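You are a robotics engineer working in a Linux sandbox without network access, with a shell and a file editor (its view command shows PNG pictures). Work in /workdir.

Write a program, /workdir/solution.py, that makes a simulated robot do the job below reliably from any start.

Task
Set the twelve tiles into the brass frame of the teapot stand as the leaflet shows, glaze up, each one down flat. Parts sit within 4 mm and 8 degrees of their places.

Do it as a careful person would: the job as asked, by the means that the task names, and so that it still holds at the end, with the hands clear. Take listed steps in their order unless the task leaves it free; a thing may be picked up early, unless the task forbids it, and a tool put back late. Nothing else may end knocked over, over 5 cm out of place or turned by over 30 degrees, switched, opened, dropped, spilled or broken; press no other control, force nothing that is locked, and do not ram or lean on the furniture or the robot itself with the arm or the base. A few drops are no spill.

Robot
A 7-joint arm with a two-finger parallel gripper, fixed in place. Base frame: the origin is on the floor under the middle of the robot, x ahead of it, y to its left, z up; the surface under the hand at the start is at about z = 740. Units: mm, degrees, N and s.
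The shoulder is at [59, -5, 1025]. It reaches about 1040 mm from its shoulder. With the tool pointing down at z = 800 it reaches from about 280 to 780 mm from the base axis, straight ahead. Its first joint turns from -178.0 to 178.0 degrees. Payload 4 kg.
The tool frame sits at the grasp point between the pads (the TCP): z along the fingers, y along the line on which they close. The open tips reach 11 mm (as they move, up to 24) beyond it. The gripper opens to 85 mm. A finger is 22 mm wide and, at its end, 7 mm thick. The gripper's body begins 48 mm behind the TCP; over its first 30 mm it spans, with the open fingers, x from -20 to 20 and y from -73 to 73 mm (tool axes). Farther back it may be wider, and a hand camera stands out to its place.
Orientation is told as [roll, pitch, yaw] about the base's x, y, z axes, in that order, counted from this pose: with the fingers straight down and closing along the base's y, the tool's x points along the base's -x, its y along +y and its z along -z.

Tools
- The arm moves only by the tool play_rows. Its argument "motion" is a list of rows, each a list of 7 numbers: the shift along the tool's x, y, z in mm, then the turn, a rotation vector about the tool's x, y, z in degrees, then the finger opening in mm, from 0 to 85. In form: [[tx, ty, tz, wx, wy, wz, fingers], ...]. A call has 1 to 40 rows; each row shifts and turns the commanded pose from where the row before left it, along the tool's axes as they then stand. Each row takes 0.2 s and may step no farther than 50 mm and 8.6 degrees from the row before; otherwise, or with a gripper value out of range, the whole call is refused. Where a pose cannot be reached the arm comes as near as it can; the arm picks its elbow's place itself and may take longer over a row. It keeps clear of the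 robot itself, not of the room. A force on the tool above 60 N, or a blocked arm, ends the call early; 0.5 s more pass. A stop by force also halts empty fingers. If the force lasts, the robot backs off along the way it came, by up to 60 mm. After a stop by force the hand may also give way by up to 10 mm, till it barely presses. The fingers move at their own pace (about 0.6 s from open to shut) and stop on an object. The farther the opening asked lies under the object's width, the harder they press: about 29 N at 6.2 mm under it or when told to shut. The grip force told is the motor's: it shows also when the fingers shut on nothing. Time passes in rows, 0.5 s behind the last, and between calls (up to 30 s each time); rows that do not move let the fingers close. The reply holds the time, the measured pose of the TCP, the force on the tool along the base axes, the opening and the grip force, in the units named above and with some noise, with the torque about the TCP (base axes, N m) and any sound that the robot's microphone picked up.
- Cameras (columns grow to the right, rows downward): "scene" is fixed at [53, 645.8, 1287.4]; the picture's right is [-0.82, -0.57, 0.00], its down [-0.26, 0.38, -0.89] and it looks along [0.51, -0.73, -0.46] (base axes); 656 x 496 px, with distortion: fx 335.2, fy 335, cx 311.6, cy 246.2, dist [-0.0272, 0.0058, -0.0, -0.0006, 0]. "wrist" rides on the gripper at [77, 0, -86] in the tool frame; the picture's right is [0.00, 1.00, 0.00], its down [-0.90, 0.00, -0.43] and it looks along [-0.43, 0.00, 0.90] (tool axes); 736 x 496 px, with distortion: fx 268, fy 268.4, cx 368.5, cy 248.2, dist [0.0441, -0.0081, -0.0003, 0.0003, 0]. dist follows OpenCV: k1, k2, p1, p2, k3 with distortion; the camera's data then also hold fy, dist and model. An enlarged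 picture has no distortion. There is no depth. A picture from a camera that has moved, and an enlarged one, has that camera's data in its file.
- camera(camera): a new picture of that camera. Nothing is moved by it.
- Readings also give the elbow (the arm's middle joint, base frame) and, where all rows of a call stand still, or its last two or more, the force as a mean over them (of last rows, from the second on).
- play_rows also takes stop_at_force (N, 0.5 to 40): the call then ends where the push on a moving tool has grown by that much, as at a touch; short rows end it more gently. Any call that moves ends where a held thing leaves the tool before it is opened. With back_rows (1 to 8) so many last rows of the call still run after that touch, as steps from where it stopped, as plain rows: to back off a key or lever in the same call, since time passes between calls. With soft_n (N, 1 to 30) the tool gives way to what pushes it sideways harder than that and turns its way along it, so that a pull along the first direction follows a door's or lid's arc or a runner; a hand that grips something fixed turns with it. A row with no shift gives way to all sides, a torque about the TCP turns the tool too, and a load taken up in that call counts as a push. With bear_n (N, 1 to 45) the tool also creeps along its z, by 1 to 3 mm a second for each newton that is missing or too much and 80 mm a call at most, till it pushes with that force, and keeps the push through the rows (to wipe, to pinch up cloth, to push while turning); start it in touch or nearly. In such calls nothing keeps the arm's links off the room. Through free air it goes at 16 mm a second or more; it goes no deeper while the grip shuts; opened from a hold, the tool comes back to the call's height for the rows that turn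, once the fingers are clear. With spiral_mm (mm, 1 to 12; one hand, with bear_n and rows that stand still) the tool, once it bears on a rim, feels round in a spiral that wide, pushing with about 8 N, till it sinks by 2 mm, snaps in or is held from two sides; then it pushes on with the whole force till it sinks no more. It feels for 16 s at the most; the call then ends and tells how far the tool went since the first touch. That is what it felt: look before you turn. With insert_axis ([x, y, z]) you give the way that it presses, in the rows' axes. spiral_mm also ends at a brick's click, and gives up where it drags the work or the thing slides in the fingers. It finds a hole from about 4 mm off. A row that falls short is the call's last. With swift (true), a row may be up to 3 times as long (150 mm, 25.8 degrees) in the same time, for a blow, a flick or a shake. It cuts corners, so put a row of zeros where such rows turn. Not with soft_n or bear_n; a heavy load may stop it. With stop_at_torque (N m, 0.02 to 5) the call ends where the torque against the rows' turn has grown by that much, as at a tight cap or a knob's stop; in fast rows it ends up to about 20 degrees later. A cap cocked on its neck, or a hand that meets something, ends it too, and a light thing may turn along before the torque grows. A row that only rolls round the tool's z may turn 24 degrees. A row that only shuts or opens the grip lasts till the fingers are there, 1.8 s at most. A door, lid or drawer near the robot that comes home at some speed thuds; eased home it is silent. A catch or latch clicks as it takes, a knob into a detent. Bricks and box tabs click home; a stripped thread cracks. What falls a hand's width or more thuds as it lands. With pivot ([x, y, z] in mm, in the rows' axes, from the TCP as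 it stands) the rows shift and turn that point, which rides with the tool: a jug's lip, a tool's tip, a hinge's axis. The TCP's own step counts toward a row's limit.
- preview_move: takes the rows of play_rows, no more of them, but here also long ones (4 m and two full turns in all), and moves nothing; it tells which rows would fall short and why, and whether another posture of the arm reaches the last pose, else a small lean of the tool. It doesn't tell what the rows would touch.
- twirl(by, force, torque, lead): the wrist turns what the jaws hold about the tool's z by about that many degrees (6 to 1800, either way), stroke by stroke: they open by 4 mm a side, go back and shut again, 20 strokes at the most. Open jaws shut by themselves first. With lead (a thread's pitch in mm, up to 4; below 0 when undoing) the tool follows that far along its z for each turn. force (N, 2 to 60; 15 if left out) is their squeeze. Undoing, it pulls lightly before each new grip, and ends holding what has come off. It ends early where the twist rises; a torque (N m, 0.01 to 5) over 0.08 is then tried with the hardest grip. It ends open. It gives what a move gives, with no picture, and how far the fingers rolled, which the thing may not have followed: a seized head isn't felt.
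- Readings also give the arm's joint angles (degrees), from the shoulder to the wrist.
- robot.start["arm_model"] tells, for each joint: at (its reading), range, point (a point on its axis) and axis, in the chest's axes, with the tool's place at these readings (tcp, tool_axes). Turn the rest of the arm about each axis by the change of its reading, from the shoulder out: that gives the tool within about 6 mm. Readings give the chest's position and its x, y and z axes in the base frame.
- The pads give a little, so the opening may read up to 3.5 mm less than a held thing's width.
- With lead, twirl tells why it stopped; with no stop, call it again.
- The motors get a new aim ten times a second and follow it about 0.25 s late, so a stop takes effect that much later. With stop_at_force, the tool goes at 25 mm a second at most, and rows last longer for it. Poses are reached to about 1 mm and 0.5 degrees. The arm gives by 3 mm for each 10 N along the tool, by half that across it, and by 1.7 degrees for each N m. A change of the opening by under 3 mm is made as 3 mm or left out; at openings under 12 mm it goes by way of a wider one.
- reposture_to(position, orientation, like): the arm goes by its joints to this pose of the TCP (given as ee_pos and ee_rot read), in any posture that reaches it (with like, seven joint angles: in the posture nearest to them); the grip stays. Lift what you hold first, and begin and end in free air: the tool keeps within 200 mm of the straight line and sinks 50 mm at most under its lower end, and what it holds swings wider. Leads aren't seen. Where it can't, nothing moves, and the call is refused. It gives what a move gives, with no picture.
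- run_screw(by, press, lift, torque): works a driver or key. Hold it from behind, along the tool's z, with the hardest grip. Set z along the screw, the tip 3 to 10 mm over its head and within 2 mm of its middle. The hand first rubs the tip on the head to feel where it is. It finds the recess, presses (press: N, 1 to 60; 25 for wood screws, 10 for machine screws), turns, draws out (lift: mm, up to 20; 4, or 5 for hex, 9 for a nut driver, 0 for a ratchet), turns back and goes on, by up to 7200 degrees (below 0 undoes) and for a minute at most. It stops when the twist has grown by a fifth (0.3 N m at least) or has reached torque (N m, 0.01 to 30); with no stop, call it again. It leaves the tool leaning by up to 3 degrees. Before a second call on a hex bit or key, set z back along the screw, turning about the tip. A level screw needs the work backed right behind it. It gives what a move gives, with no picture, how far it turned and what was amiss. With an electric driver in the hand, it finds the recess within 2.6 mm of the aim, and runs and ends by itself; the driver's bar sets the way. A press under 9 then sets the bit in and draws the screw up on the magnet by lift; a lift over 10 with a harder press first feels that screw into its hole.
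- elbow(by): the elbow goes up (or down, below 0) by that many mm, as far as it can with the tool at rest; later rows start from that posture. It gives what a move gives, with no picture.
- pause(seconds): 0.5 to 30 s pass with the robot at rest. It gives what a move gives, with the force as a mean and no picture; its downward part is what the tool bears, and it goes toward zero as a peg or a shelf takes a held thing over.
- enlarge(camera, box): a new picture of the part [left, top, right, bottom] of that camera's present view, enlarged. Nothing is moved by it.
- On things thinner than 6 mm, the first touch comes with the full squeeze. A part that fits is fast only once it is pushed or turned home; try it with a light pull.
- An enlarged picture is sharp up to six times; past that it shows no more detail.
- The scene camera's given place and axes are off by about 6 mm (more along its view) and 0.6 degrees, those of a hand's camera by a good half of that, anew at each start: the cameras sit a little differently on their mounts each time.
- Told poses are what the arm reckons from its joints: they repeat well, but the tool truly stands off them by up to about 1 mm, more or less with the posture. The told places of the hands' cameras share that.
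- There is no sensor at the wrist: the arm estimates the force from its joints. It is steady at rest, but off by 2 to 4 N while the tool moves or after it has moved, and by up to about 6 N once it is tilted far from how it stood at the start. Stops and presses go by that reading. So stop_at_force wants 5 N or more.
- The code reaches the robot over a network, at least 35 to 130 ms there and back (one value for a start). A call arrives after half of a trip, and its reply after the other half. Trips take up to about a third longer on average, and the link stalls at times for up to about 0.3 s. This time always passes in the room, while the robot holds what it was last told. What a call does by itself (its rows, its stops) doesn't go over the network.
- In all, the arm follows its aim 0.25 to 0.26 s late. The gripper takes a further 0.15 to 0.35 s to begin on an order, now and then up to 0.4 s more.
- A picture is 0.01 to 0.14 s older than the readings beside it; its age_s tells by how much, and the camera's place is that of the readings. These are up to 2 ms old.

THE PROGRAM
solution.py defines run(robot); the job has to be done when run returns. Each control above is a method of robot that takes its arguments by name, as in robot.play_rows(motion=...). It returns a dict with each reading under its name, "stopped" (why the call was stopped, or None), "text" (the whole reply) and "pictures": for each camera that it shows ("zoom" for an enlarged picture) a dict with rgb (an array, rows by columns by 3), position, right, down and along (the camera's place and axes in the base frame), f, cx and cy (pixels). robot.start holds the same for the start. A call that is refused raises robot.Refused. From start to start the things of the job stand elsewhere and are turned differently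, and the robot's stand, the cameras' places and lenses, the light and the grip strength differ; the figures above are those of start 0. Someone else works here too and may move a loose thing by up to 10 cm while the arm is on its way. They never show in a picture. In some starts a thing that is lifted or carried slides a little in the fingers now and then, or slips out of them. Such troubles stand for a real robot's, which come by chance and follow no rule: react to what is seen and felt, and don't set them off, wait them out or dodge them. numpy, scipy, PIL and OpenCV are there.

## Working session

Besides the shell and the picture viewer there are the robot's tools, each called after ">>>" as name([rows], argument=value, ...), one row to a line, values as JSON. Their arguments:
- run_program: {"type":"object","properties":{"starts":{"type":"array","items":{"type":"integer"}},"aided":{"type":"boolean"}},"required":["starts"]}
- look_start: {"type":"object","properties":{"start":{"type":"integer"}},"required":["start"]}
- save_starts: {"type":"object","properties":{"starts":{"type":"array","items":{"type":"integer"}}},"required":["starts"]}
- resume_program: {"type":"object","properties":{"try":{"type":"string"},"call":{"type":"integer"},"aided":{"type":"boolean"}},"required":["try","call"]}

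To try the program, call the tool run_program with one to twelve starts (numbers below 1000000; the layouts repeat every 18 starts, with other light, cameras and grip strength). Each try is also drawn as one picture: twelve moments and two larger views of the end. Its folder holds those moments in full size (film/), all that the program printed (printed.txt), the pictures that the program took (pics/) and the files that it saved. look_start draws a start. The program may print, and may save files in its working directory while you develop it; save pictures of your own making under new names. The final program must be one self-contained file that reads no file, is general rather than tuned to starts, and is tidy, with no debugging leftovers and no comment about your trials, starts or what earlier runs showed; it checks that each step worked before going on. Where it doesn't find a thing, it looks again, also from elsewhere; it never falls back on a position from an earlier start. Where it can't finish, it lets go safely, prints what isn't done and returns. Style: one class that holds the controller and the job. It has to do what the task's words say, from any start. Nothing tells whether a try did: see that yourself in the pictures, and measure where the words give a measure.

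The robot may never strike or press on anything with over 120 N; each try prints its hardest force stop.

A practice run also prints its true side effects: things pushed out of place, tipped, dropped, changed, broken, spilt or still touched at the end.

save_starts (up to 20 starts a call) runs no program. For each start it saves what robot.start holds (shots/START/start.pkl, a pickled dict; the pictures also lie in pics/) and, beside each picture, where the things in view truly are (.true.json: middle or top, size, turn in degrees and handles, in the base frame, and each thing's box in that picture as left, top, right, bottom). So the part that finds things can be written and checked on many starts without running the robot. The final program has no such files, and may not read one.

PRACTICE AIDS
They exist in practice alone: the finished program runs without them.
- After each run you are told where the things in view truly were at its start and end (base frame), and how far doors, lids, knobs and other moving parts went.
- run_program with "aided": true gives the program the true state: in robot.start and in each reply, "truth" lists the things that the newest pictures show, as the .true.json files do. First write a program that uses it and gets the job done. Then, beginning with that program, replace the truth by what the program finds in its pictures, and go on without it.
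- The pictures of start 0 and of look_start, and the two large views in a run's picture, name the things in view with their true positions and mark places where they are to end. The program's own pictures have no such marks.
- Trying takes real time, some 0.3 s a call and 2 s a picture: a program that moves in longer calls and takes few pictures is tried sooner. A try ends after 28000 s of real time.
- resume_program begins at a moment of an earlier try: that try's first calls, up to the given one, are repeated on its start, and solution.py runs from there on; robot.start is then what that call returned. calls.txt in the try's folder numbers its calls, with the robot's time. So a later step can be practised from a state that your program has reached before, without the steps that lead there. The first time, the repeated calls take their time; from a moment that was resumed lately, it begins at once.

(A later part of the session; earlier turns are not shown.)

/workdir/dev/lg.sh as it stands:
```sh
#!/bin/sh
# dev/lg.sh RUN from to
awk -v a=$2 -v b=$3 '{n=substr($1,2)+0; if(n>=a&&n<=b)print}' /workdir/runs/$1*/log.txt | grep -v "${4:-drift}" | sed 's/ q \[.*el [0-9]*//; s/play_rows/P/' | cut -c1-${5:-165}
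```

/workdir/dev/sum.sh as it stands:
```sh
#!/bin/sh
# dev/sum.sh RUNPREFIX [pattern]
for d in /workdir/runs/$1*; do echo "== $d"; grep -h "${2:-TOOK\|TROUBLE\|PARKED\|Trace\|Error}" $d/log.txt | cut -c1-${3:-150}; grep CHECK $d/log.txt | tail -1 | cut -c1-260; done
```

>>> run_program(starts=[8,9,10,12,13,14,15,16,17,18,20,23], aided=true)

```text
start 8: the program ran to its end; ended at 474 s after 293 calls; force stops 0; side effects: none; picture: runs/014_start8/film.png
truly, at the start (base frame, mm): brass tile frame middle [619.0, -21.0, 752.0], turned -87.0 degrees; black corner tile middle [519.0, 341.0, 751.0], turned -85.0 degrees; teal edge tile middle [594.0, 299.0, 751.0], turned -99.0 degrees; blue star tile middle [673.0, 306.0, 751.0], turned -95.0 degrees; black corner tile middle [520.0, -206.0, 751.0], turned -93.0 degrees; teal edge tile middle [587.0, -205.0, 751.0], turned -102.0 degrees; white star tile middle [666.0, -202.0, 751.0], turned -100.0 degrees; black corner tile middle [534.0, 193.0, 751.0], turned -80.0 degrees; teal edge tile middle [598.0, 199.0, 751.0], turned -79.0 degrees; yellow star tile middle [677.0, 200.0, 751.0], turned -76.0 degrees; black corner tile middle [448.0, -356.0, 747.0], turned 96.0 degrees; teal edge tile middle [587.0, -308.0, 751.0], turned -89.0 degrees; red star tile middle [666.0, -308.0, 751.0], turned -98.0 degrees; grey tile tray middle [609.0, 250.0, 745.0], turned -88.0 degrees
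truly, at the end (base frame, mm): brass tile frame middle [619.0, -21.0, 752.0], turned -87.0 degrees; black corner tile middle [665.0, 30.0, 756.0], turned -177.0 degrees; teal edge tile middle [571.0, -23.0, 756.0], turned -87.0 degrees; blue star tile middle [586.0, 9.0, 756.0], turned -133.0 degrees; black corner tile middle [569.0, 24.0, 756.0], turned -88.0 degrees; teal edge tile middle [666.0, -19.0, 756.0], turned 92.0 degrees; white star tile middle [590.0, -54.0, 756.0], turned -87.0 degrees; black corner tile middle [574.0, -70.0, 756.0], turned 3.0 degrees; teal edge tile middle [621.0, -67.0, 756.0], turned 3.0 degrees; yellow star tile middle [651.0, -51.0, 756.0], turned -133.0 degrees; black corner tile middle [669.0, -66.0, 756.0], turned 93.0 degrees; teal edge tile middle [616.0, 26.0, 756.0], turned -178.0 degrees; red star tile middle [650.0, 11.0, 756.0], turned -87.0 degrees; brown tile tray middle [600.0, -255.0, 745.0], turned -90.0 degrees; tile leaflet middle [871.0, -4.0, 873.0], turned -86.0 degrees; grey tile tray middle [609.0, 250.0, 745.0], turned -88.0 degrees
All twelve tiles are set.
calls 293 robot 474s real 620s

start 9: the program ran to its end; ended at 478 s after 321 calls; force stops 0; side effects: none; picture: runs/014_start9/film.png
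truly, at the start (base frame, mm): brass tile frame middle [629.0, 83.0, 752.0], turned 96.0 degrees; black corner tile middle [797.0, -210.0, 747.0], turned -94.0 degrees; teal edge tile middle [663.0, -235.0, 751.0], turned 79.0 degrees; blue star tile middle [584.0, -238.0, 751.0], turned 83.0 degrees; black corner tile middle [730.0, 255.0, 751.0], turned 87.0 degrees; teal edge tile middle [663.0, 255.0, 751.0], turned 78.0 degrees; white star tile middle [584.0, 252.0, 751.0], turned 80.0 degrees; black corner tile middle [727.0, -131.0, 751.0], turned 97.0 degrees; teal edge tile middle [663.0, -135.0, 751.0], turned 98.0 degrees; yellow star tile middle [584.0, -132.0, 751.0], turned 102.0 degrees; black corner tile middle [779.0, 451.0, 747.0], turned 8.0 degrees; teal edge tile middle [663.0, 357.0, 751.0], turned 91.0 degrees; red star tile middle [584.0, 358.0, 751.0], turned 82.0 degrees; tile leaflet middle [372.0, 57.0, 873.0], turned 91.0 degrees; brown tile tray middle [650.0, 305.0, 745.0], turned 90.0 degrees
truly, at the end (base frame, mm): brass tile frame middle [629.0, 83.0, 752.0], turned 96.0 degrees; black corner tile middle [587.0, 32.0, 756.0], turned 5.0 degrees; teal edge tile middle [624.0, 130.0, 756.0], turned -174.0 degrees; blue star tile middle [663.0, 56.0, 756.0], turned 96.0 degrees; black corner tile middle [681.0, 40.0, 756.0], turned 96.0 degrees; teal edge tile middle [634.0, 36.0, 756.0], turned 6.0 degrees; white star tile middle [657.0, 117.0, 756.0], turned 94.0 degrees; black corner tile middle [672.0, 136.0, 756.0], turned -174.0 degrees; teal edge tile middle [677.0, 88.0, 756.0], turned 96.0 degrees; yellow star tile middle [594.0, 111.0, 756.0], turned 141.0 degrees; black corner tile middle [578.0, 126.0, 756.0],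 turned -83.0 degrees; teal edge tile middle [582.0, 78.0, 756.0], turned -84.0 degrees; red star tile middle [601.0, 50.0, 756.0], turned 50.0 degrees; tile leaflet middle [372.0, 57.0, 873.0], turned 91.0 degrees; brown tile tray middle [650.0, 305.0, 745.0], turned 90.0 degrees; grey tile tray middle [650.0, -185.0, 745.0], turned 90.0 degrees
All twelve tiles are set.
calls 321 robot 478s real 632s

start 10: the program ran to its end; ended at 588 s after 344 calls; force stops 0; side effects: none; picture: runs/014_start10/film.png
truly, at the start (base frame, mm): brass tile frame middle [624.0, 163.0, 752.0], turned 111.0 degrees; black corner tile middle [728.0, -245.0, 747.0], turned 127.0 degrees; teal edge tile middle [663.0, -135.0, 751.0], turned 79.0 degrees; blue star tile middle [584.0, -138.0, 751.0], turned 83.0 degrees; black corner tile middle [723.0, 356.0, 751.0], turned 88.0 degrees; teal edge tile middle [657.0, 354.0, 751.0], turned 79.0 degrees; white star tile middle [578.0, 349.0, 751.0], turned 82.0 degrees; black corner tile middle [727.0, -31.0, 751.0], turned 97.0 degrees; teal edge tile middle [663.0, -35.0, 751.0], turned 98.0 degrees; yellow star tile middle [584.0, -32.0, 751.0], turned 102.0 degrees; black corner tile middle [810.0, 539.0, 747.0], turned 173.0 degrees; teal edge tile middle [654.0, 457.0, 751.0], turned 92.0 degrees; red star tile middle [576.0, 455.0, 751.0], turned 83.0 degrees; tile leaflet middle [385.0, 181.0, 873.0], turned 91.0 degrees; grey tile tray middle [650.0, -85.0, 745.0], turned 90.0 degrees; brown tile tray middle [643.0, 404.0, 745.0], turned 91.0 degrees
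truly, at the end (base frame, mm): brass tile frame middle [624.0, 163.0, 752.0], turned 111.0 degrees; black corner tile middle [651.0, 225.0, 756.0], turned -159.0 degrees; teal edge tile middle [641.0, 119.0, 756.0], turned 21.0 degrees; blue star tile middle [584.0, -138.0, 751.0], turned 83.0 degrees; black corner tile middle [598.0, 101.0, 756.0], turned 21.0 degrees; teal edge tile middle [606.0, 208.0, 756.0], turned -159.0 degrees; white star tile middle [578.0, 348.0, 751.0], turned 82.0 degrees; black corner tile middle [685.0, 136.0, 756.0], turned 112.0 degrees; teal edge tile middle [667.0, 180.0, 756.0], turned 112.0 degrees; yellow star tile middle [584.0, -32.0, 751.0], turned 102.0 degrees; black corner tile middle [563.0, 190.0, 756.0], turned -69.0 degrees; teal edge tile middle [659.0, 454.0, 751.0], turned 92.0 degrees; red star tile middle [576.0, 455.0, 751.0], turned 83.0 degrees; brown tile tray middle [643.0, 404.0, 745.0], turned 91.0 degrees; tile leaflet middle [385.0, 181.0, 873.0], turned 91.0 degrees
Looking again: the black corner is not where it was.
Looking again: the tile can't be set as it sits in the fingers.
Looking again: the tile can't be set as it sits in the fingers.
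Looking again: the tile can't be set as it sits in the fingers.
Looking again: the tile can't be set as it sits in the fingers.
Not set: teal edge, red star, yellow star, white star, blue star.
calls 344 robot 588s real 797s

start 12: the program ran to its end; ended at 435 s after 279 calls; force stops 0; side effects: none; picture: runs/014_start12/film.png
truly, at the start (base frame, mm): brass tile frame middle [606.0, 109.0, 752.0], turned 164.0 degrees; black corner tile middle [732.0, -230.0, 751.0], turned 133.0 degrees; teal edge tile middle [661.0, -199.0, 751.0], turned 82.0 degrees; blue star tile middle [582.0, -206.0, 751.0], turned 85.0 degrees; black corner tile middle [720.0, 303.0, 751.0], turned 91.0 degrees; teal edge tile middle [653.0, 299.0, 751.0], turned 81.0 degrees; white star tile middle [574.0, 291.0, 751.0], turned 84.0 degrees; black corner tile middle [720.0, -92.0, 751.0], turned 100.0 degrees; teal edge tile middle [656.0, -99.0, 751.0], turned 101.0 degrees; yellow star tile middle [577.0, -100.0, 751.0], turned 104.0 degrees; black corner tile middle [732.0, 438.0, 751.0], turned 174.0 degrees; teal edge tile middle [647.0, 401.0, 751.0], turned 94.0 degrees; red star tile middle [568.0, 397.0, 751.0], turned 85.0 degrees; tile leaflet middle [378.0, 122.0, 873.0], turned 92.0 degrees; grey tile tray middle [646.0, -150.0, 745.0], turned 93.0 degrees; brown tile tray middle [637.0, 348.0, 745.0], turned 93.0 degrees
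truly, at the end (base frame, mm): brass tile frame middle [606.0, 109.0, 752.0], turned 164.0 degrees; black corner tile middle [639.0, 50.0, 756.0], turned 75.0 degrees; teal edge tile middle [619.0, 155.0, 756.0], turned 164.0 degrees; blue star tile middle [626.0, 71.0, 756.0], turned 120.0 degrees; black corner tile middle [547.0, 76.0, 756.0], turned -16.0 degrees; teal edge tile middle [593.0, 63.0, 756.0], turned -16.0 degrees; white star tile middle [646.0, 131.0, 756.0], turned 74.0 degrees; black corner tile middle [664.0, 142.0, 756.0], turned 164.0 degrees; teal edge tile middle [652.0, 96.0, 756.0], turned 74.0 degrees; yellow star tile middle [584.0, 147.0, 756.0], turned 119.0 degrees; black corner tile middle [573.0, 169.0, 756.0], turned -106.0 degrees; teal edge tile middle [560.0, 121.0, 756.0], turned -105.0 degrees; red star tile middle [566.0, 87.0, 756.0], turned 75.0 degrees; tile leaflet middle [378.0, 122.0, 873.0], turned 92.0 degrees; brown tile tray middle [637.0, 348.0, 745.0], turned 93.0 degrees; grey tile tray middle [646.0, -150.0, 745.0], turned 93.0 degrees
All twelve tiles are set.
calls 279 robot 435s real 574s

start 13: the program ran to its end; ended at 477 s after 319 calls; force stops 0; side effects: none; picture: runs/014_start13/film.png
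truly, at the start (base frame, mm): brass tile frame middle [689.0, 174.0, 752.0], turned 91.0 degrees; black corner tile middle [752.0, -119.0, 751.0], turned -146.0 degrees; teal edge tile middle [663.0, -135.0, 751.0], turned 79.0 degrees; blue star tile middle [584.0, -138.0, 751.0], turned 83.0 degrees; black corner tile middle [728.0, 352.0, 751.0], turned 91.0 degrees; teal edge tile middle [662.0, 347.0, 751.0], turned 82.0 degrees; white star tile middle [583.0, 339.0, 751.0], turned 84.0 degrees; black corner tile middle [727.0, -31.0, 751.0], turned 97.0 degrees; teal edge tile middle [663.0, -35.0, 751.0], turned 98.0 degrees; yellow star tile middle [584.0, -32.0, 751.0], turned 102.0 degrees; black corner tile middle [744.0, 498.0, 751.0], turned -178.0 degrees; teal edge tile middle [655.0, 450.0, 751.0], turned 95.0 degrees; red star tile middle [576.0, 445.0, 751.0], turned 86.0 degrees; grey tile tray middle [650.0, -85.0, 745.0], turned 90.0 degrees; tile leaflet middle [375.0, 142.0, 873.0], turned 88.0 degrees
truly, at the end (base frame, mm): brass tile frame middle [689.0, 174.0, 752.0], turned 91.0 degrees; black corner tile middle [643.0, 127.0, 756.0], turned 1.0 degrees; teal edge tile middle [688.0, 221.0, 756.0], turned -180.0 degrees; blue star tile middle [721.0, 143.0, 756.0], turned 136.0 degrees; black corner tile middle [736.0, 223.0, 756.0], turned -179.0 degrees; teal edge tile middle [690.0, 127.0, 756.0], turned 1.0 degrees; white star tile middle [720.0, 205.0, 756.0], turned 91.0 degrees; black corner tile middle [737.0, 126.0, 756.0], turned 91.0 degrees; teal edge tile middle [737.0, 175.0, 756.0], turned 91.0 degrees; yellow star tile middle [658.0, 206.0, 756.0], turned 135.0 degrees; black corner tile middle [641.0, 222.0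, 756.0], turned -90.0 degrees; teal edge tile middle [641.0, 173.0, 756.0], turned -89.0 degrees; red star tile middle [660.0, 143.0, 756.0], turned 91.0 degrees; brown tile tray middle [646.0, 396.0, 745.0], turned 94.0 degrees; grey tile tray middle [650.0, -85.0, 745.0], turned 90.0 degrees; tile leaflet middle [375.0, 142.0, 873.0], turned 88.0 degrees
All twelve tiles are set.
calls 319 robot 477s real 629s

start 14: the program ran to its end; ended at 527 s after 288 calls; force stops 0; side effects: none; picture: runs/014_start14/film.png
truly, at the start (base frame, mm): brass tile frame middle [623.0, 104.0, 752.0], turned 75.0 degrees; black corner tile middle [831.0, -154.0, 747.0], turned -144.0 degrees; teal edge tile middle [650.0, -205.0, 751.0], turned 74.0 degrees; blue star tile middle [571.0, -201.0, 751.0], turned 77.0 degrees; black corner tile middle [730.0, 305.0, 751.0], turned 87.0 degrees; teal edge tile middle [663.0, 305.0, 751.0], turned 78.0 degrees; white star tile middle [584.0, 302.0, 751.0], turned 80.0 degrees; black corner tile middle [723.0, -108.0, 751.0], turned 92.0 degrees; teal edge tile middle [659.0, -105.0, 751.0], turned 93.0 degrees; yellow star tile middle [581.0, -96.0, 751.0], turned 96.0 degrees; black corner tile middle [803.0, 374.0, 747.0], turned -3.0 degrees; teal edge tile middle [663.0, 407.0, 751.0], turned 91.0 degrees; red star tile middle [584.0, 408.0, 751.0], turned 82.0 degrees; grey tile tray middle [642.0, -154.0, 745.0], turned 85.0 degrees
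truly, at the end (base frame, mm): brass tile frame middle [623.0, 104.0, 752.0], turned 75.0 degrees; black corner tile middle [771.0, -89.0, 743.0], turned 175.0 degrees; blue star tile middle [571.0, -201.0, 751.0], turned 77.0 degrees; black corner tile middle [658.0, 46.0, 756.0], turned 75.0 degrees; teal edge tile middle [663.0, 305.0, 751.0], turned 78.0 degrees; white star tile middle [584.0, 302.0, 751.0], turned 80.0 degrees; black corner tile middle [681.0, 137.0, 756.0], turned 165.0 degrees; teal edge tile middle [659.0, -105.0, 751.0], turned 93.0 degrees; yellow star tile middle [581.0, -96.0, 751.0], turned 96.0 degrees; black corner tile middle [566.0, 71.0, 756.0], turned -15.0 degrees; teal edge tile middle [663.0, 407.0, 751.0], turned 91.0 degrees; red star tile middle [584.0, 408.0, 751.0], turned 82.0 degrees; tile leaflet middle [378.0, 72.0, 873.0], turned 88.0 degrees; grey tile tray middle [642.0, -154.0, 745.0], turned 85.0 degrees; brown tile tray middle [650.0, 355.0, 745.0], turned 90.0 degrees
Looking again: the tile slipped out of the fingers.
Looking again: no corner tile can be taken.
Looking again: no corner tile can be taken.
Looking again: no corner tile can be taken.
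Looking again: no corner tile can be taken.
Not set: black corner, teal edge, teal edge, teal edge, teal edge, red star, yellow star, white star, blue star.
calls 288 robot 527s real 738s

start 15: the program ran to its end; ended at 509 s after 320 calls; force stops 0; side effects: none; picture: runs/014_start15/film.png
truly, at the start (base frame, mm): brass tile frame middle [615.0, 102.0, 752.0], turned -23.0 degrees; black corner tile middle [750.0, -183.0, 751.0], turned -153.0 degrees; teal edge tile middle [663.0, -207.0, 751.0], turned 79.0 degrees; blue star tile middle [584.0, -210.0, 751.0], turned 82.0 degrees; black corner tile middle [740.0, 302.0, 751.0], turned 79.0 degrees; teal edge tile middle [674.0, 310.0, 751.0], turned 70.0 degrees; white star tile middle [595.0, 318.0, 751.0], turned 73.0 degrees; black corner tile middle [727.0, -104.0, 751.0], turned 97.0 degrees; teal edge tile middle [663.0, -107.0, 751.0], turned 98.0 degrees; yellow star tile middle [584.0, -104.0, 751.0], turned 101.0 degrees; black corner tile middle [766.0, 365.0, 751.0], turned -167.0 degrees; teal edge tile middle [687.0, 412.0, 751.0], turned 83.0 degrees; red star tile middle [610.0, 423.0, 751.0], turned 74.0 degrees; tile leaflet middle [374.0, 84.0, 873.0], turned 87.0 degrees; grey tile tray middle [650.0, -157.0, 745.0], turned 90.0 degrees
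truly, at the end (base frame, mm): brass tile frame middle [615.0, 102.0, 752.0], turned -23.0 degrees; black corner tile middle [590.0, 164.0, 756.0], turned -113.0 degrees; teal edge tile middle [634.0, 145.0, 756.0], turned 157.0 degrees; blue star tile middle [632.0, 61.0, 756.0], turned 111.0 degrees; black corner tile middle [641.0, 39.0, 756.0], turned 67.0 degrees; teal edge tile middle [596.0, 57.0, 756.0], turned -23.0 degrees; white star tile middle [654.0, 118.0, 756.0], turned 22.0 degrees; black corner tile middle [678.0, 127.0, 756.0], turned 157.0 degrees; teal edge tile middle [659.0, 83.0, 756.0], turned 67.0 degrees; yellow star tile middle [600.0, 143.0, 756.0], turned 112.0 degrees; black corner tile middle [552.0, 77.0, 756.0], turned -23.0 degrees; teal edge tile middle [572.0, 120.0, 756.0], turned -113.0 degrees; red star tile middle [574.0, 85.0, 756.0], turned 22.0 degrees; tile leaflet middle [374.0, 84.0, 873.0], turned 87.0 degrees; grey tile tray middle [650.0, -157.0, 745.0], turned 90.0 degrees; brown tile tray middle [668.0, 361.0, 745.0], turned 82.0 degrees
Looking again: the fingers did not close on the black corner.
All twelve tiles are set.
calls 320 robot 509s real 670s

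start 16: the program ran to its end; ended at 441 s after 287 calls; force stops 0; side effects: none; picture: runs/014_start16/film.png
truly, at the start (base frame, mm): brass tile frame middle [628.0, 50.0, 752.0], turned -8.0 degrees; black corner tile middle [700.0, -353.0, 747.0], turned -175.0 degrees; teal edge tile middle [663.0, -235.0, 751.0], turned 79.0 degrees; blue star tile middle [584.0, -238.0, 751.0], turned 83.0 degrees; black corner tile middle [720.0, 251.0, 751.0], turned 84.0 degrees; teal edge tile middle [653.0, 254.0, 751.0], turned 75.0 degrees; white star tile middle [574.0, 255.0, 751.0], turned 77.0 degrees; black corner tile middle [727.0, -131.0, 751.0], turned 97.0 degrees; teal edge tile middle [663.0, -134.0, 751.0], turned 98.0 degrees; yellow star tile middle [584.0, -132.0, 751.0], turned 102.0 degrees; black corner tile middle [725.0, 371.0, 751.0], turned 144.0 degrees; teal edge tile middle [659.0, 356.0, 751.0], turned 88.0 degrees; red star tile middle [580.0, 361.0, 751.0], turned 79.0 degrees; tile leaflet middle [375.0, 21.0, 873.0], turned 91.0 degrees; grey tile tray middle [650.0, -185.0, 745.0], turned 90.0 degrees
truly, at the end (base frame, mm): brass tile frame middle [628.0, 50.0, 752.0], turned -8.0 degrees; black corner tile middle [588.0, 104.0, 756.0], turned -98.0 degrees; teal edge tile middle [621.0, 2.0, 756.0], turned -8.0 degrees; blue star tile middle [653.0, 14.0, 756.0], turned 126.0 degrees; black corner tile middle [668.0, -5.0, 756.0], turned 82.0 degrees; teal edge tile middle [635.0, 97.0, 756.0], turned 172.0 degrees; white star tile middle [663.0, 75.0, 756.0], turned 82.0 degrees; black corner tile middle [683.0, 90.0, 756.0], turned 172.0 degrees; teal edge tile middle [676.0, 43.0, 756.0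], turned 82.0 degrees; yellow star tile middle [601.0, 85.0, 756.0], turned 126.0 degrees; black corner tile middle [575.0, 9.0, 756.0], turned -8.0 degrees; teal edge tile middle [581.0, 56.0, 756.0], turned -98.0 degrees; red star tile middle [592.0, 22.0, 756.0], turned 39.0 degrees; tile leaflet middle [375.0, 21.0, 873.0], turned 91.0 degrees; grey tile tray middle [650.0, -185.0, 745.0], turned 90.0 degrees; brown tile tray middle [643.0, 304.0, 745.0], turned 87.0 degrees
All twelve tiles are set.
calls 287 robot 441s real 598s

start 17: the program ran to its end; ended at 494 s after 310 calls; force stops 0; side effects: none; picture: runs/014_start17/film.png
truly, at the start (base frame, mm): brass tile frame middle [645.0, 9.0, 752.0], turned -84.0 degrees; black corner tile middle [532.0, 356.0, 751.0], turned 72.0 degrees; teal edge tile middle [597.0, 307.0, 751.0], turned -103.0 degrees; blue star tile middle [676.0, 308.0, 751.0], turned -99.0 degrees; black corner tile middle [531.0, -203.0, 751.0], turned -90.0 degrees; teal edge tile middle [597.0, -199.0, 751.0], turned -100.0 degrees; white star tile middle [676.0, -193.0, 751.0], turned -97.0 degrees; black corner tile middle [530.0, 205.0, 751.0], turned -84.0 degrees; teal edge tile middle [594.0, 207.0, 751.0], turned -83.0 degrees; yellow star tile middle [673.0, 202.0, 751.0], turned -80.0 degrees; black corner tile middle [436.0, -393.0, 747.0], turned 121.0 degrees; teal edge tile middle [602.0, -302.0, 751.0], turned -86.0 degrees; red star tile middle [681.0, -299.0, 751.0], turned -95.0 degrees; brown tile tray middle [612.0, -248.0, 745.0], turned -88.0 degrees; tile leaflet middle [870.0, -2.0, 873.0], turned -87.0 degrees; grey tile tray middle [608.0, 257.0, 745.0], turned -91.0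 degrees
truly, at the end (base frame, mm): brass tile frame middle [645.0, 9.0, 752.0], turned -84.0 degrees; black corner tile middle [688.0, 62.0, 756.0], turned -174.0 degrees; teal edge tile middle [640.0, 57.0, 756.0], turned -174.0 degrees; blue star tile middle [612.0, 37.0, 756.0], turned -129.0 degrees; black corner tile middle [594.0, 51.0, 756.0], turned -84.0 degrees; teal edge tile middle [650.0, -39.0, 756.0], turned 6.0 degrees; white star tile middle [617.0, -24.0, 756.0], turned -85.0 degrees; black corner tile middle [603.0, -42.0, 756.0], turned 6.0 degrees; teal edge tile middle [693.0, 14.0, 756.0], turned 96.0 degrees; yellow star tile middle [678.0, -20.0, 756.0], turned -129.0 degrees; black corner tile middle [698.0, -34.0, 756.0], turned 96.0 degrees; teal edge tile middle [598.0, 4.0, 756.0], turned -84.0 degrees; red star tile middle [675.0, 43.0, 756.0], turned -84.0 degrees; tile leaflet middle [870.0, -2.0, 873.0], turned -87.0 degrees; grey tile tray middle [608.0, 257.0, 745.0], turned -91.0 degrees; brown tile tray middle [612.0, -248.0, 745.0], turned -88.0 degrees
All twelve tiles are set.
calls 310 robot 494s real 652s

start 18: the program ran to its end; ended at 606 s after 379 calls; force stops 0; side effects: none; picture: runs/014_start18/film.png
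truly, at the start (base frame, mm): brass tile frame middle [583.0, -26.0, 752.0], turned -91.0 degrees; black corner tile middle [506.0, 265.0, 751.0], turned -73.0 degrees; teal edge tile middle [589.0, 293.0, 751.0], turned -101.0 degrees; blue star tile middle [668.0, 296.0, 751.0], turned -97.0 degrees; black corner tile middle [535.0, -206.0, 751.0], turned -97.0 degrees; teal edge tile middle [601.0, -210.0, 751.0], turned -107.0 degrees; white star tile middle [680.0, -213.0, 751.0], turned -104.0 degrees; black corner tile middle [526.0, 188.0, 751.0], turned -82.0 degrees; teal edge tile middle [590.0, 192.0, 751.0], turned -81.0 degrees; yellow star tile middle [669.0, 190.0, 751.0], turned -78.0 degrees; black corner tile middle [544.0, -301.0, 751.0], turned 41.0 degrees; teal edge tile middle [594.0, -313.0, 751.0], turned -93.0 degrees; red star tile middle [672.0, -319.0, 751.0], turned -102.0 degrees; grey tile tray middle [602.0, 243.0, 745.0], turned -89.0 degrees
truly, at the end (base frame, mm): brass tile frame middle [583.0, -26.0, 752.0], turned -91.0 degrees; black corner tile middle [536.0, -72.0, 756.0], turned -1.0 degrees; teal edge tile middle [584.0, 22.0, 756.0], turned 179.0 degrees; blue star tile middle [554.0, 6.0, 756.0], turned -91.0 degrees; black corner tile middle [630.0, -74.0, 756.0], turned 89.0 degrees; teal edge tile middle [583.0, -74.0, 756.0], turned -1.0 degrees; white star tile middle [552.0, -58.0, 756.0], turned -90.0 degrees; black corner tile middle [537.0, 23.0, 756.0], turned -91.0 degrees; teal edge tile middle [631.0, -27.0, 756.0], turned 89.0 degrees; yellow star tile middle [615.0, -58.0, 756.0], turned -136.0 degrees; black corner tile middle [632.0, 21.0, 756.0], turned 180.0 degrees; teal edge tile middle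 [536.0, -25.0, 756.0], turned -91.0 degrees; red star tile middle [614.0, 5.0, 756.0], turned -45.0 degrees; brown tile tray middle [610.0, -261.0, 745.0], turned -94.0 degrees; grey tile tray middle [602.0, 243.0, 745.0], turned -89.0 degrees; tile leaflet middle [872.0, -15.0, 873.0], turned -87.0 degrees
Looking again: the black corner is not where it was.
All twelve tiles are set.
calls 379 robot 606s real 814s

start 20: the program ran to its end; ended at 438 s after 291 calls; force stops 0; side effects: none; picture: runs/014_start20/film.png
truly, at the start (base frame, mm): brass tile frame middle [602.0, 169.0, 752.0], turned 76.0 degrees; black corner tile middle [718.0, -85.0, 751.0], turned 22.0 degrees; teal edge tile middle [663.0, -135.0, 751.0], turned 79.0 degrees; blue star tile middle [584.0, -138.0, 751.0], turned 83.0 degrees; black corner tile middle [742.0, 347.0, 751.0], turned 83.0 degrees; teal edge tile middle [676.0, 351.0, 751.0], turned 74.0 degrees; white star tile middle [597.0, 353.0, 751.0], turned 77.0 degrees; black corner tile middle [727.0, -31.0, 751.0], turned 97.0 degrees; teal edge tile middle [663.0, -35.0, 751.0], turned 98.0 degrees; yellow star tile middle [584.0, -32.0, 751.0], turned 102.0 degrees; black corner tile middle [756.0, 480.0, 751.0], turned -90.0 degrees; teal edge tile middle [682.0, 453.0, 751.0], turned 87.0 degrees; red star tile middle [603.0, 459.0, 751.0], turned 78.0 degrees; tile leaflet middle [382.0, 164.0, 873.0], turned 91.0 degrees
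truly, at the end (base frame, mm): brass tile frame middle [602.0, 169.0, 752.0], turned 76.0 degrees; black corner tile middle [544.0, 134.0, 756.0], turned -14.0 degrees; teal edge tile middle [613.0, 215.0, 756.0], turned 166.0 degrees; blue star tile middle [624.0, 131.0, 756.0], turned 121.0 degrees; black corner tile middle [637.0, 111.0, 756.0], turned 76.0 degrees; teal edge tile middle [590.0, 122.0, 756.0], turned -14.0 degrees; white star tile middle [641.0, 193.0, 756.0], turned 31.0 degrees; black corner tile middle [660.0, 204.0, 756.0], turned 166.0 degrees; teal edge tile middle [648.0, 157.0, 756.0], turned 76.0 degrees; yellow star tile middle [579.0, 207.0, 756.0], turned 121.0 degrees; black corner tile middle [567.0, 227.0, 756.0], turned -104.0 degrees; teal edge tile middle [556.0, 180.0, 756.0], turned -104.0 degrees; red star tile middle [562.0, 145.0, 756.0], turned 31.0 degrees; tile leaflet middle [382.0, 164.0, 873.0], turned 91.0 degrees; grey tile tray middle [650.0, -85.0, 745.0], turned 90.0 degrees; brown tile tray middle [666.0, 402.0, 745.0], turned 86.0 degrees
All twelve tiles are set.
calls 291 robot 438s real 590s

start 23: the program ran to its end; ended at 545 s after 346 calls; force stops 0; side effects: none; picture: runs/014_start23/film.png
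truly, at the start (base frame, mm): brass tile frame middle [618.0, 161.0, 752.0], turned 96.0 degrees; black corner tile middle [738.0, -140.0, 751.0], turned -113.0 degrees; teal edge tile middle [663.0, -135.0, 751.0], turned 79.0 degrees; blue star tile middle [584.0, -138.0, 751.0], turned 83.0 degrees; black corner tile middle [730.0, 355.0, 751.0], turned 87.0 degrees; teal edge tile middle [663.0, 355.0, 751.0], turned 78.0 degrees; white star tile middle [584.0, 352.0, 751.0], turned 80.0 degrees; black corner tile middle [727.0, -31.0, 751.0], turned 97.0 degrees; teal edge tile middle [663.0, -35.0, 751.0], turned 98.0 degrees; yellow star tile middle [584.0, -32.0, 751.0], turned 102.0 degrees; black corner tile middle [770.0, 569.0, 747.0], turned -12.0 degrees; teal edge tile middle [663.0, 457.0, 751.0], turned 91.0 degrees; red star tile middle [584.0, 458.0, 751.0], turned 82.0 degrees; tile leaflet middle [389.0, 161.0, 873.0], turned 85.0 degrees; grey tile tray middle [650.0, -85.0, 745.0], turned 90.0 degrees
truly, at the end (base frame, mm): brass tile frame middle [618.0, 161.0, 752.0], turned 96.0 degrees; black corner tile middle [578.0, 109.0, 756.0], turned 6.0 degrees; teal edge tile middle [613.0, 208.0, 756.0], turned -173.0 degrees; blue star tile middle [654.0, 135.0, 756.0], turned 142.0 degrees; black corner tile middle [670.0, 119.0, 756.0], turned 96.0 degrees; teal edge tile middle [624.0, 114.0, 756.0], turned 7.0 degrees; white star tile middle [646.0, 196.0, 756.0], turned 95.0 degrees; black corner tile middle [661.0, 214.0, 756.0], turned -173.0 degrees; teal edge tile middle [666.0, 166.0, 756.0], turned 96.0 degrees; yellow star tile middle [583.0, 188.0, 756.0], turned 142.0 degrees; black corner tile middle [565.0, 203.0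, 756.0], turned -83.0 degrees; teal edge tile middle [571.0, 156.0, 756.0], turned -84.0 degrees; red star tile middle [591.0, 126.0, 756.0], turned 51.0 degrees; tile leaflet middle [389.0, 161.0, 873.0], turned 85.0 degrees; grey tile tray middle [650.0, -85.0, 745.0], turned 90.0 degrees; brown tile tray middle [650.0, 405.0, 745.0], turned 90.0 degrees
Looking again: the black corner is not where it was.
All twelve tiles are set.
calls 346 robot 544s real 749s
```

```bash
cd /workdir && dev/sum.sh 014_start14 | cut -c1-150; n=$(grep -m1 TROUBLE runs/014_start14/log.txt | sed 's/\[\([0-9]*\).*/\1/'); dev/lg.sh 014_start14 $((n-9)) $n drift 200; echo; n=$(grep -m1 TROUBLE runs/014_start15/log.txt | sed 's/\[\([0-9]*\).*/\1/'); dev/lg.sh 014_start15 $((n-5)) $n drift 220; grep -h "TOOK\|TROUB" runs/014_start10/log.txt | tail -9 | cut -c1-150
```

```text
== /workdir/runs/014_start14
[44 95s] TOOK black (723.65 -108.02 759.22 y92.0 t0.0) grip 40.4 cost -21 lean 0 hold [-0.28 0.37 16.38]
[66 124s] TOOK black (729.63 305.13 759.21 y87.0 t0.0) grip 40.4 cost 2 lean 20 hold [-3.48 0.27 17.45]
[88 155s] TOOK black (830.17 -154.14 755.22 y-143.7 t0.0) grip 7.68 cost 31 lean 20 hold [ 0.89 10.96 22.21]
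[90 158s] TROUBLE in insert the tile slipped out of the fingers
[140 254s] TOOK black (802.13 373.33 755.22 y-3.2 t0.0) grip 40.4 cost -3 lean 25 hold [-3.11 0.73 14.75]
[148 267s] PARKED (634.53 354.50 759.22 y-90.2 t0.0)
[153 274s] TOOK black (636.04 354.55 759.22 y-90.4 t0.0) grip 40.4 cost -18 lean 0 hold [-0.35 0.36 16.08]
[169 294s] TROUBLE in work no corner tile can be taken
[207 367s] TROUBLE in work no corner tile can be taken
[249 455s] TROUBLE in work no corner tile can be taken
[287 526s] TROUBLE in work no corner tile can be taken
[287 526s] CHECK 3 c-0.1+0.1/0.98 c+0.2-0.4/0.95 c+0.3-0.1/0.93 J 1.5 3.3 1.6 1.5
[81 144s] fit see_frame frame 0.97 (622.74 102.89 764.05 y74.9 t0.0) d [-0.97 0.6 -0.04 -0.02 0.01 -0.04] 
[81 144s] fit inspectL corner 0.97 (680.96 136.40 764.05 y164.7 t0.0) d [ 0.01 0. 0. -0. 0. -0. ] SEAT [ 0.12 0.08 0. -0. 0. -0.23]
[81 144s] fit inspectL corner 0.96 (656.77 44.58 764.05 y75.0 t0.0) d [-0.91 0.38 0. -0. 0. 0.06] SEAT [ 0.17 -0.45 0. -0. 0. 0.09]
[81 144s] CHECK 2 c-0.1+0.1/0.97 c+0.2-0.4/0.96 J 3.3 3.3 1.6 1.5
[82 144s] P 10  [818.3, -150.4, 861.1] [0.0, 19.9, -144.1] w 19.8 f [-2.0, -1.6, 1.0]   2.0
[83 147s] elbow 0  [818.5, -150.6, 861.6] [0.1, 19.9, -144.1] w 19.8 f [-1.3, -1.6, 0.0]   1.4
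[84 149s] P 3  [819.0, -150.6, 811.8] [0.0, 19.9, -144.2] w 19.8 f [-0.3, 0.6, 0.5]   0.7
[85 150s] fit takeL corner 0.92 (830.17 -154.14 755.22 y-143.7 t0.0) d [ 1.06 -1.07 0. -0. -0. 0.43] 
[86 150s] P 2  [817.9, -150.2, 792.2] [0.1, 19.9, -143.6] w 19.8 f [-0.2, -1.0, -0.8]   0.7
[87 151s] P 7 F [816.9, -150.4, 775.8] [0.0, 19.9, -143.7] w 19.8 f [-1.4, -2.6, 1.8]   1.3
[88 153s] P 3  [816.9, -150.3, 775.8] [0.0, 19.9, -143.6] w 7.6 f [-1.2, -2.5, 1.8]   1.4
[88 155s] TOOK black (830.17 -154.14 755.22 y-143.7 t0.0) grip 7.68 cost 31 lean 20 hold [ 0.89 10.96 22.21]
[89 155s] P 5  [817.1, -151.1, 808.0] [0.0, 19.9, -143.6] w 7.6 f [-2.1, -3.1, -2.3]   1.8
[90 156s] P 16  [738.6, -41.6, 808.5] [0.2, 20.1, -132.2] w 0.0 f [-0.1, -3.0, 0.9] stopped in row 6: the held thing left the tool; the commanded pose is now the measured one  2.1
[90 158s] TROUBLE in insert the tile slipped out of the fingers

[101 174s] fit see_frame frame 0.98 (614.44 100.85 763.67 y66.7 t0.1) d [-0.6 0.56 -0.13 -0.04 0.07 -0.1 ] 
[101 174s] fit inspectL corner 0.97 (677.96 125.94 763.68 y156.9 t0.0) d [ 0. -0.03 0. -0. 0. 0.02] SEAT [-0.81 -0.57 0. -0. 0. 0.17]
[101 174s] fit inspectL corner 0.98 (589.69 163.85 763.67 y-113.4 t0.0) d [ 0.01 -0.01 0. -0. 0. -0.01] SEAT [-0.47 -0.06 0. -0. 0. -0.14]
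[101 174s] fit inspectL corner 0.97 (640.50 37.76 763.68 y66.8 t0.0) d [-0.66 -0.37 0. -0. 0. 0.25] SEAT [-0.03 -1.28 0. -0. 0. 0.1 ]
[101 174s] CHECK 3 c+0.6-0.8/0.97 c+0.5+0.1/0.98 c-0.0-1.3/0.97 J 3.3 1.7 1.9 1.9
[102 174s] P 9  [752.8, 370.8, 814.9] [0.1, 14.9, -167.5] w 20.5 f [-0.7, -0.1, 0.4]   2.2
[103 177s] fit takeL corner 0.92 (765.66 364.10 758.81 y-167.0 t0.0) d [-0.03 -0.57 0. 0. 0. 0.36] 
[104 177s] P 2  [751.5, 371.9, 794.2] [0.1, 14.9, -167.1] w 20.5 f [-0.3, 0.6, 0.5]   0.9
[105 178s] P 7 F [752.6, 371.5, 780.0] [0.1, 15.0, -167.0] w 20.5 f [0.5, 0.6, 0.8]   1.2
[106 180s] P 3  [753.0, 371.5, 782.2] [0.1, 15.0, -167.1] w 0.0 f [-0.4, 0.1, 3.0] stopped in row 3: the held thing left the tool; the commanded pose is now the measured one  1.7
[106 182s] TROUBLE in take the fingers did not close on the black corner
[205 337s] TOOK teal (656.44 353.12 758.92 y79.2 t0.0) grip 16.76 cost -30 lean 0 hold [ 5.21 0.46 13.47]
[226 369s] TOOK teal (654.04 455.25 758.94 y92.3 t0.0) grip 16.76 cost -20 lean 10 hold [ 6.81 -0.37 16.12]
[232 377s] TROUBLE in insert the tile can't be set as it sits in the fingers
[261 435s] TOOK teal (655.50 454.12 758.94 y92.3 t0.0) grip 16.76 cost -20 lean 10 hold [ 7.47 0.45 16.92]
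[267 444s] TROUBLE in insert the tile can't be set as it sits in the fingers
[296 499s] TOOK teal (657.14 454.19 758.94 y92.2 t0.0) grip 16.76 cost -20 lean 10 hold [ 7.28 -0.33 16.68]
[302 508s] TROUBLE in insert the tile can't be set as it sits in the fingers
[331 563s] TOOK teal (657.60 453.18 758.93 y92.3 t0.0) grip 16.76 cost -20 lean 10 hold [ 7.58 0.45 17.02]
[337 572s] TROUBLE in insert the tile can't be set as it sits in the fingers
```

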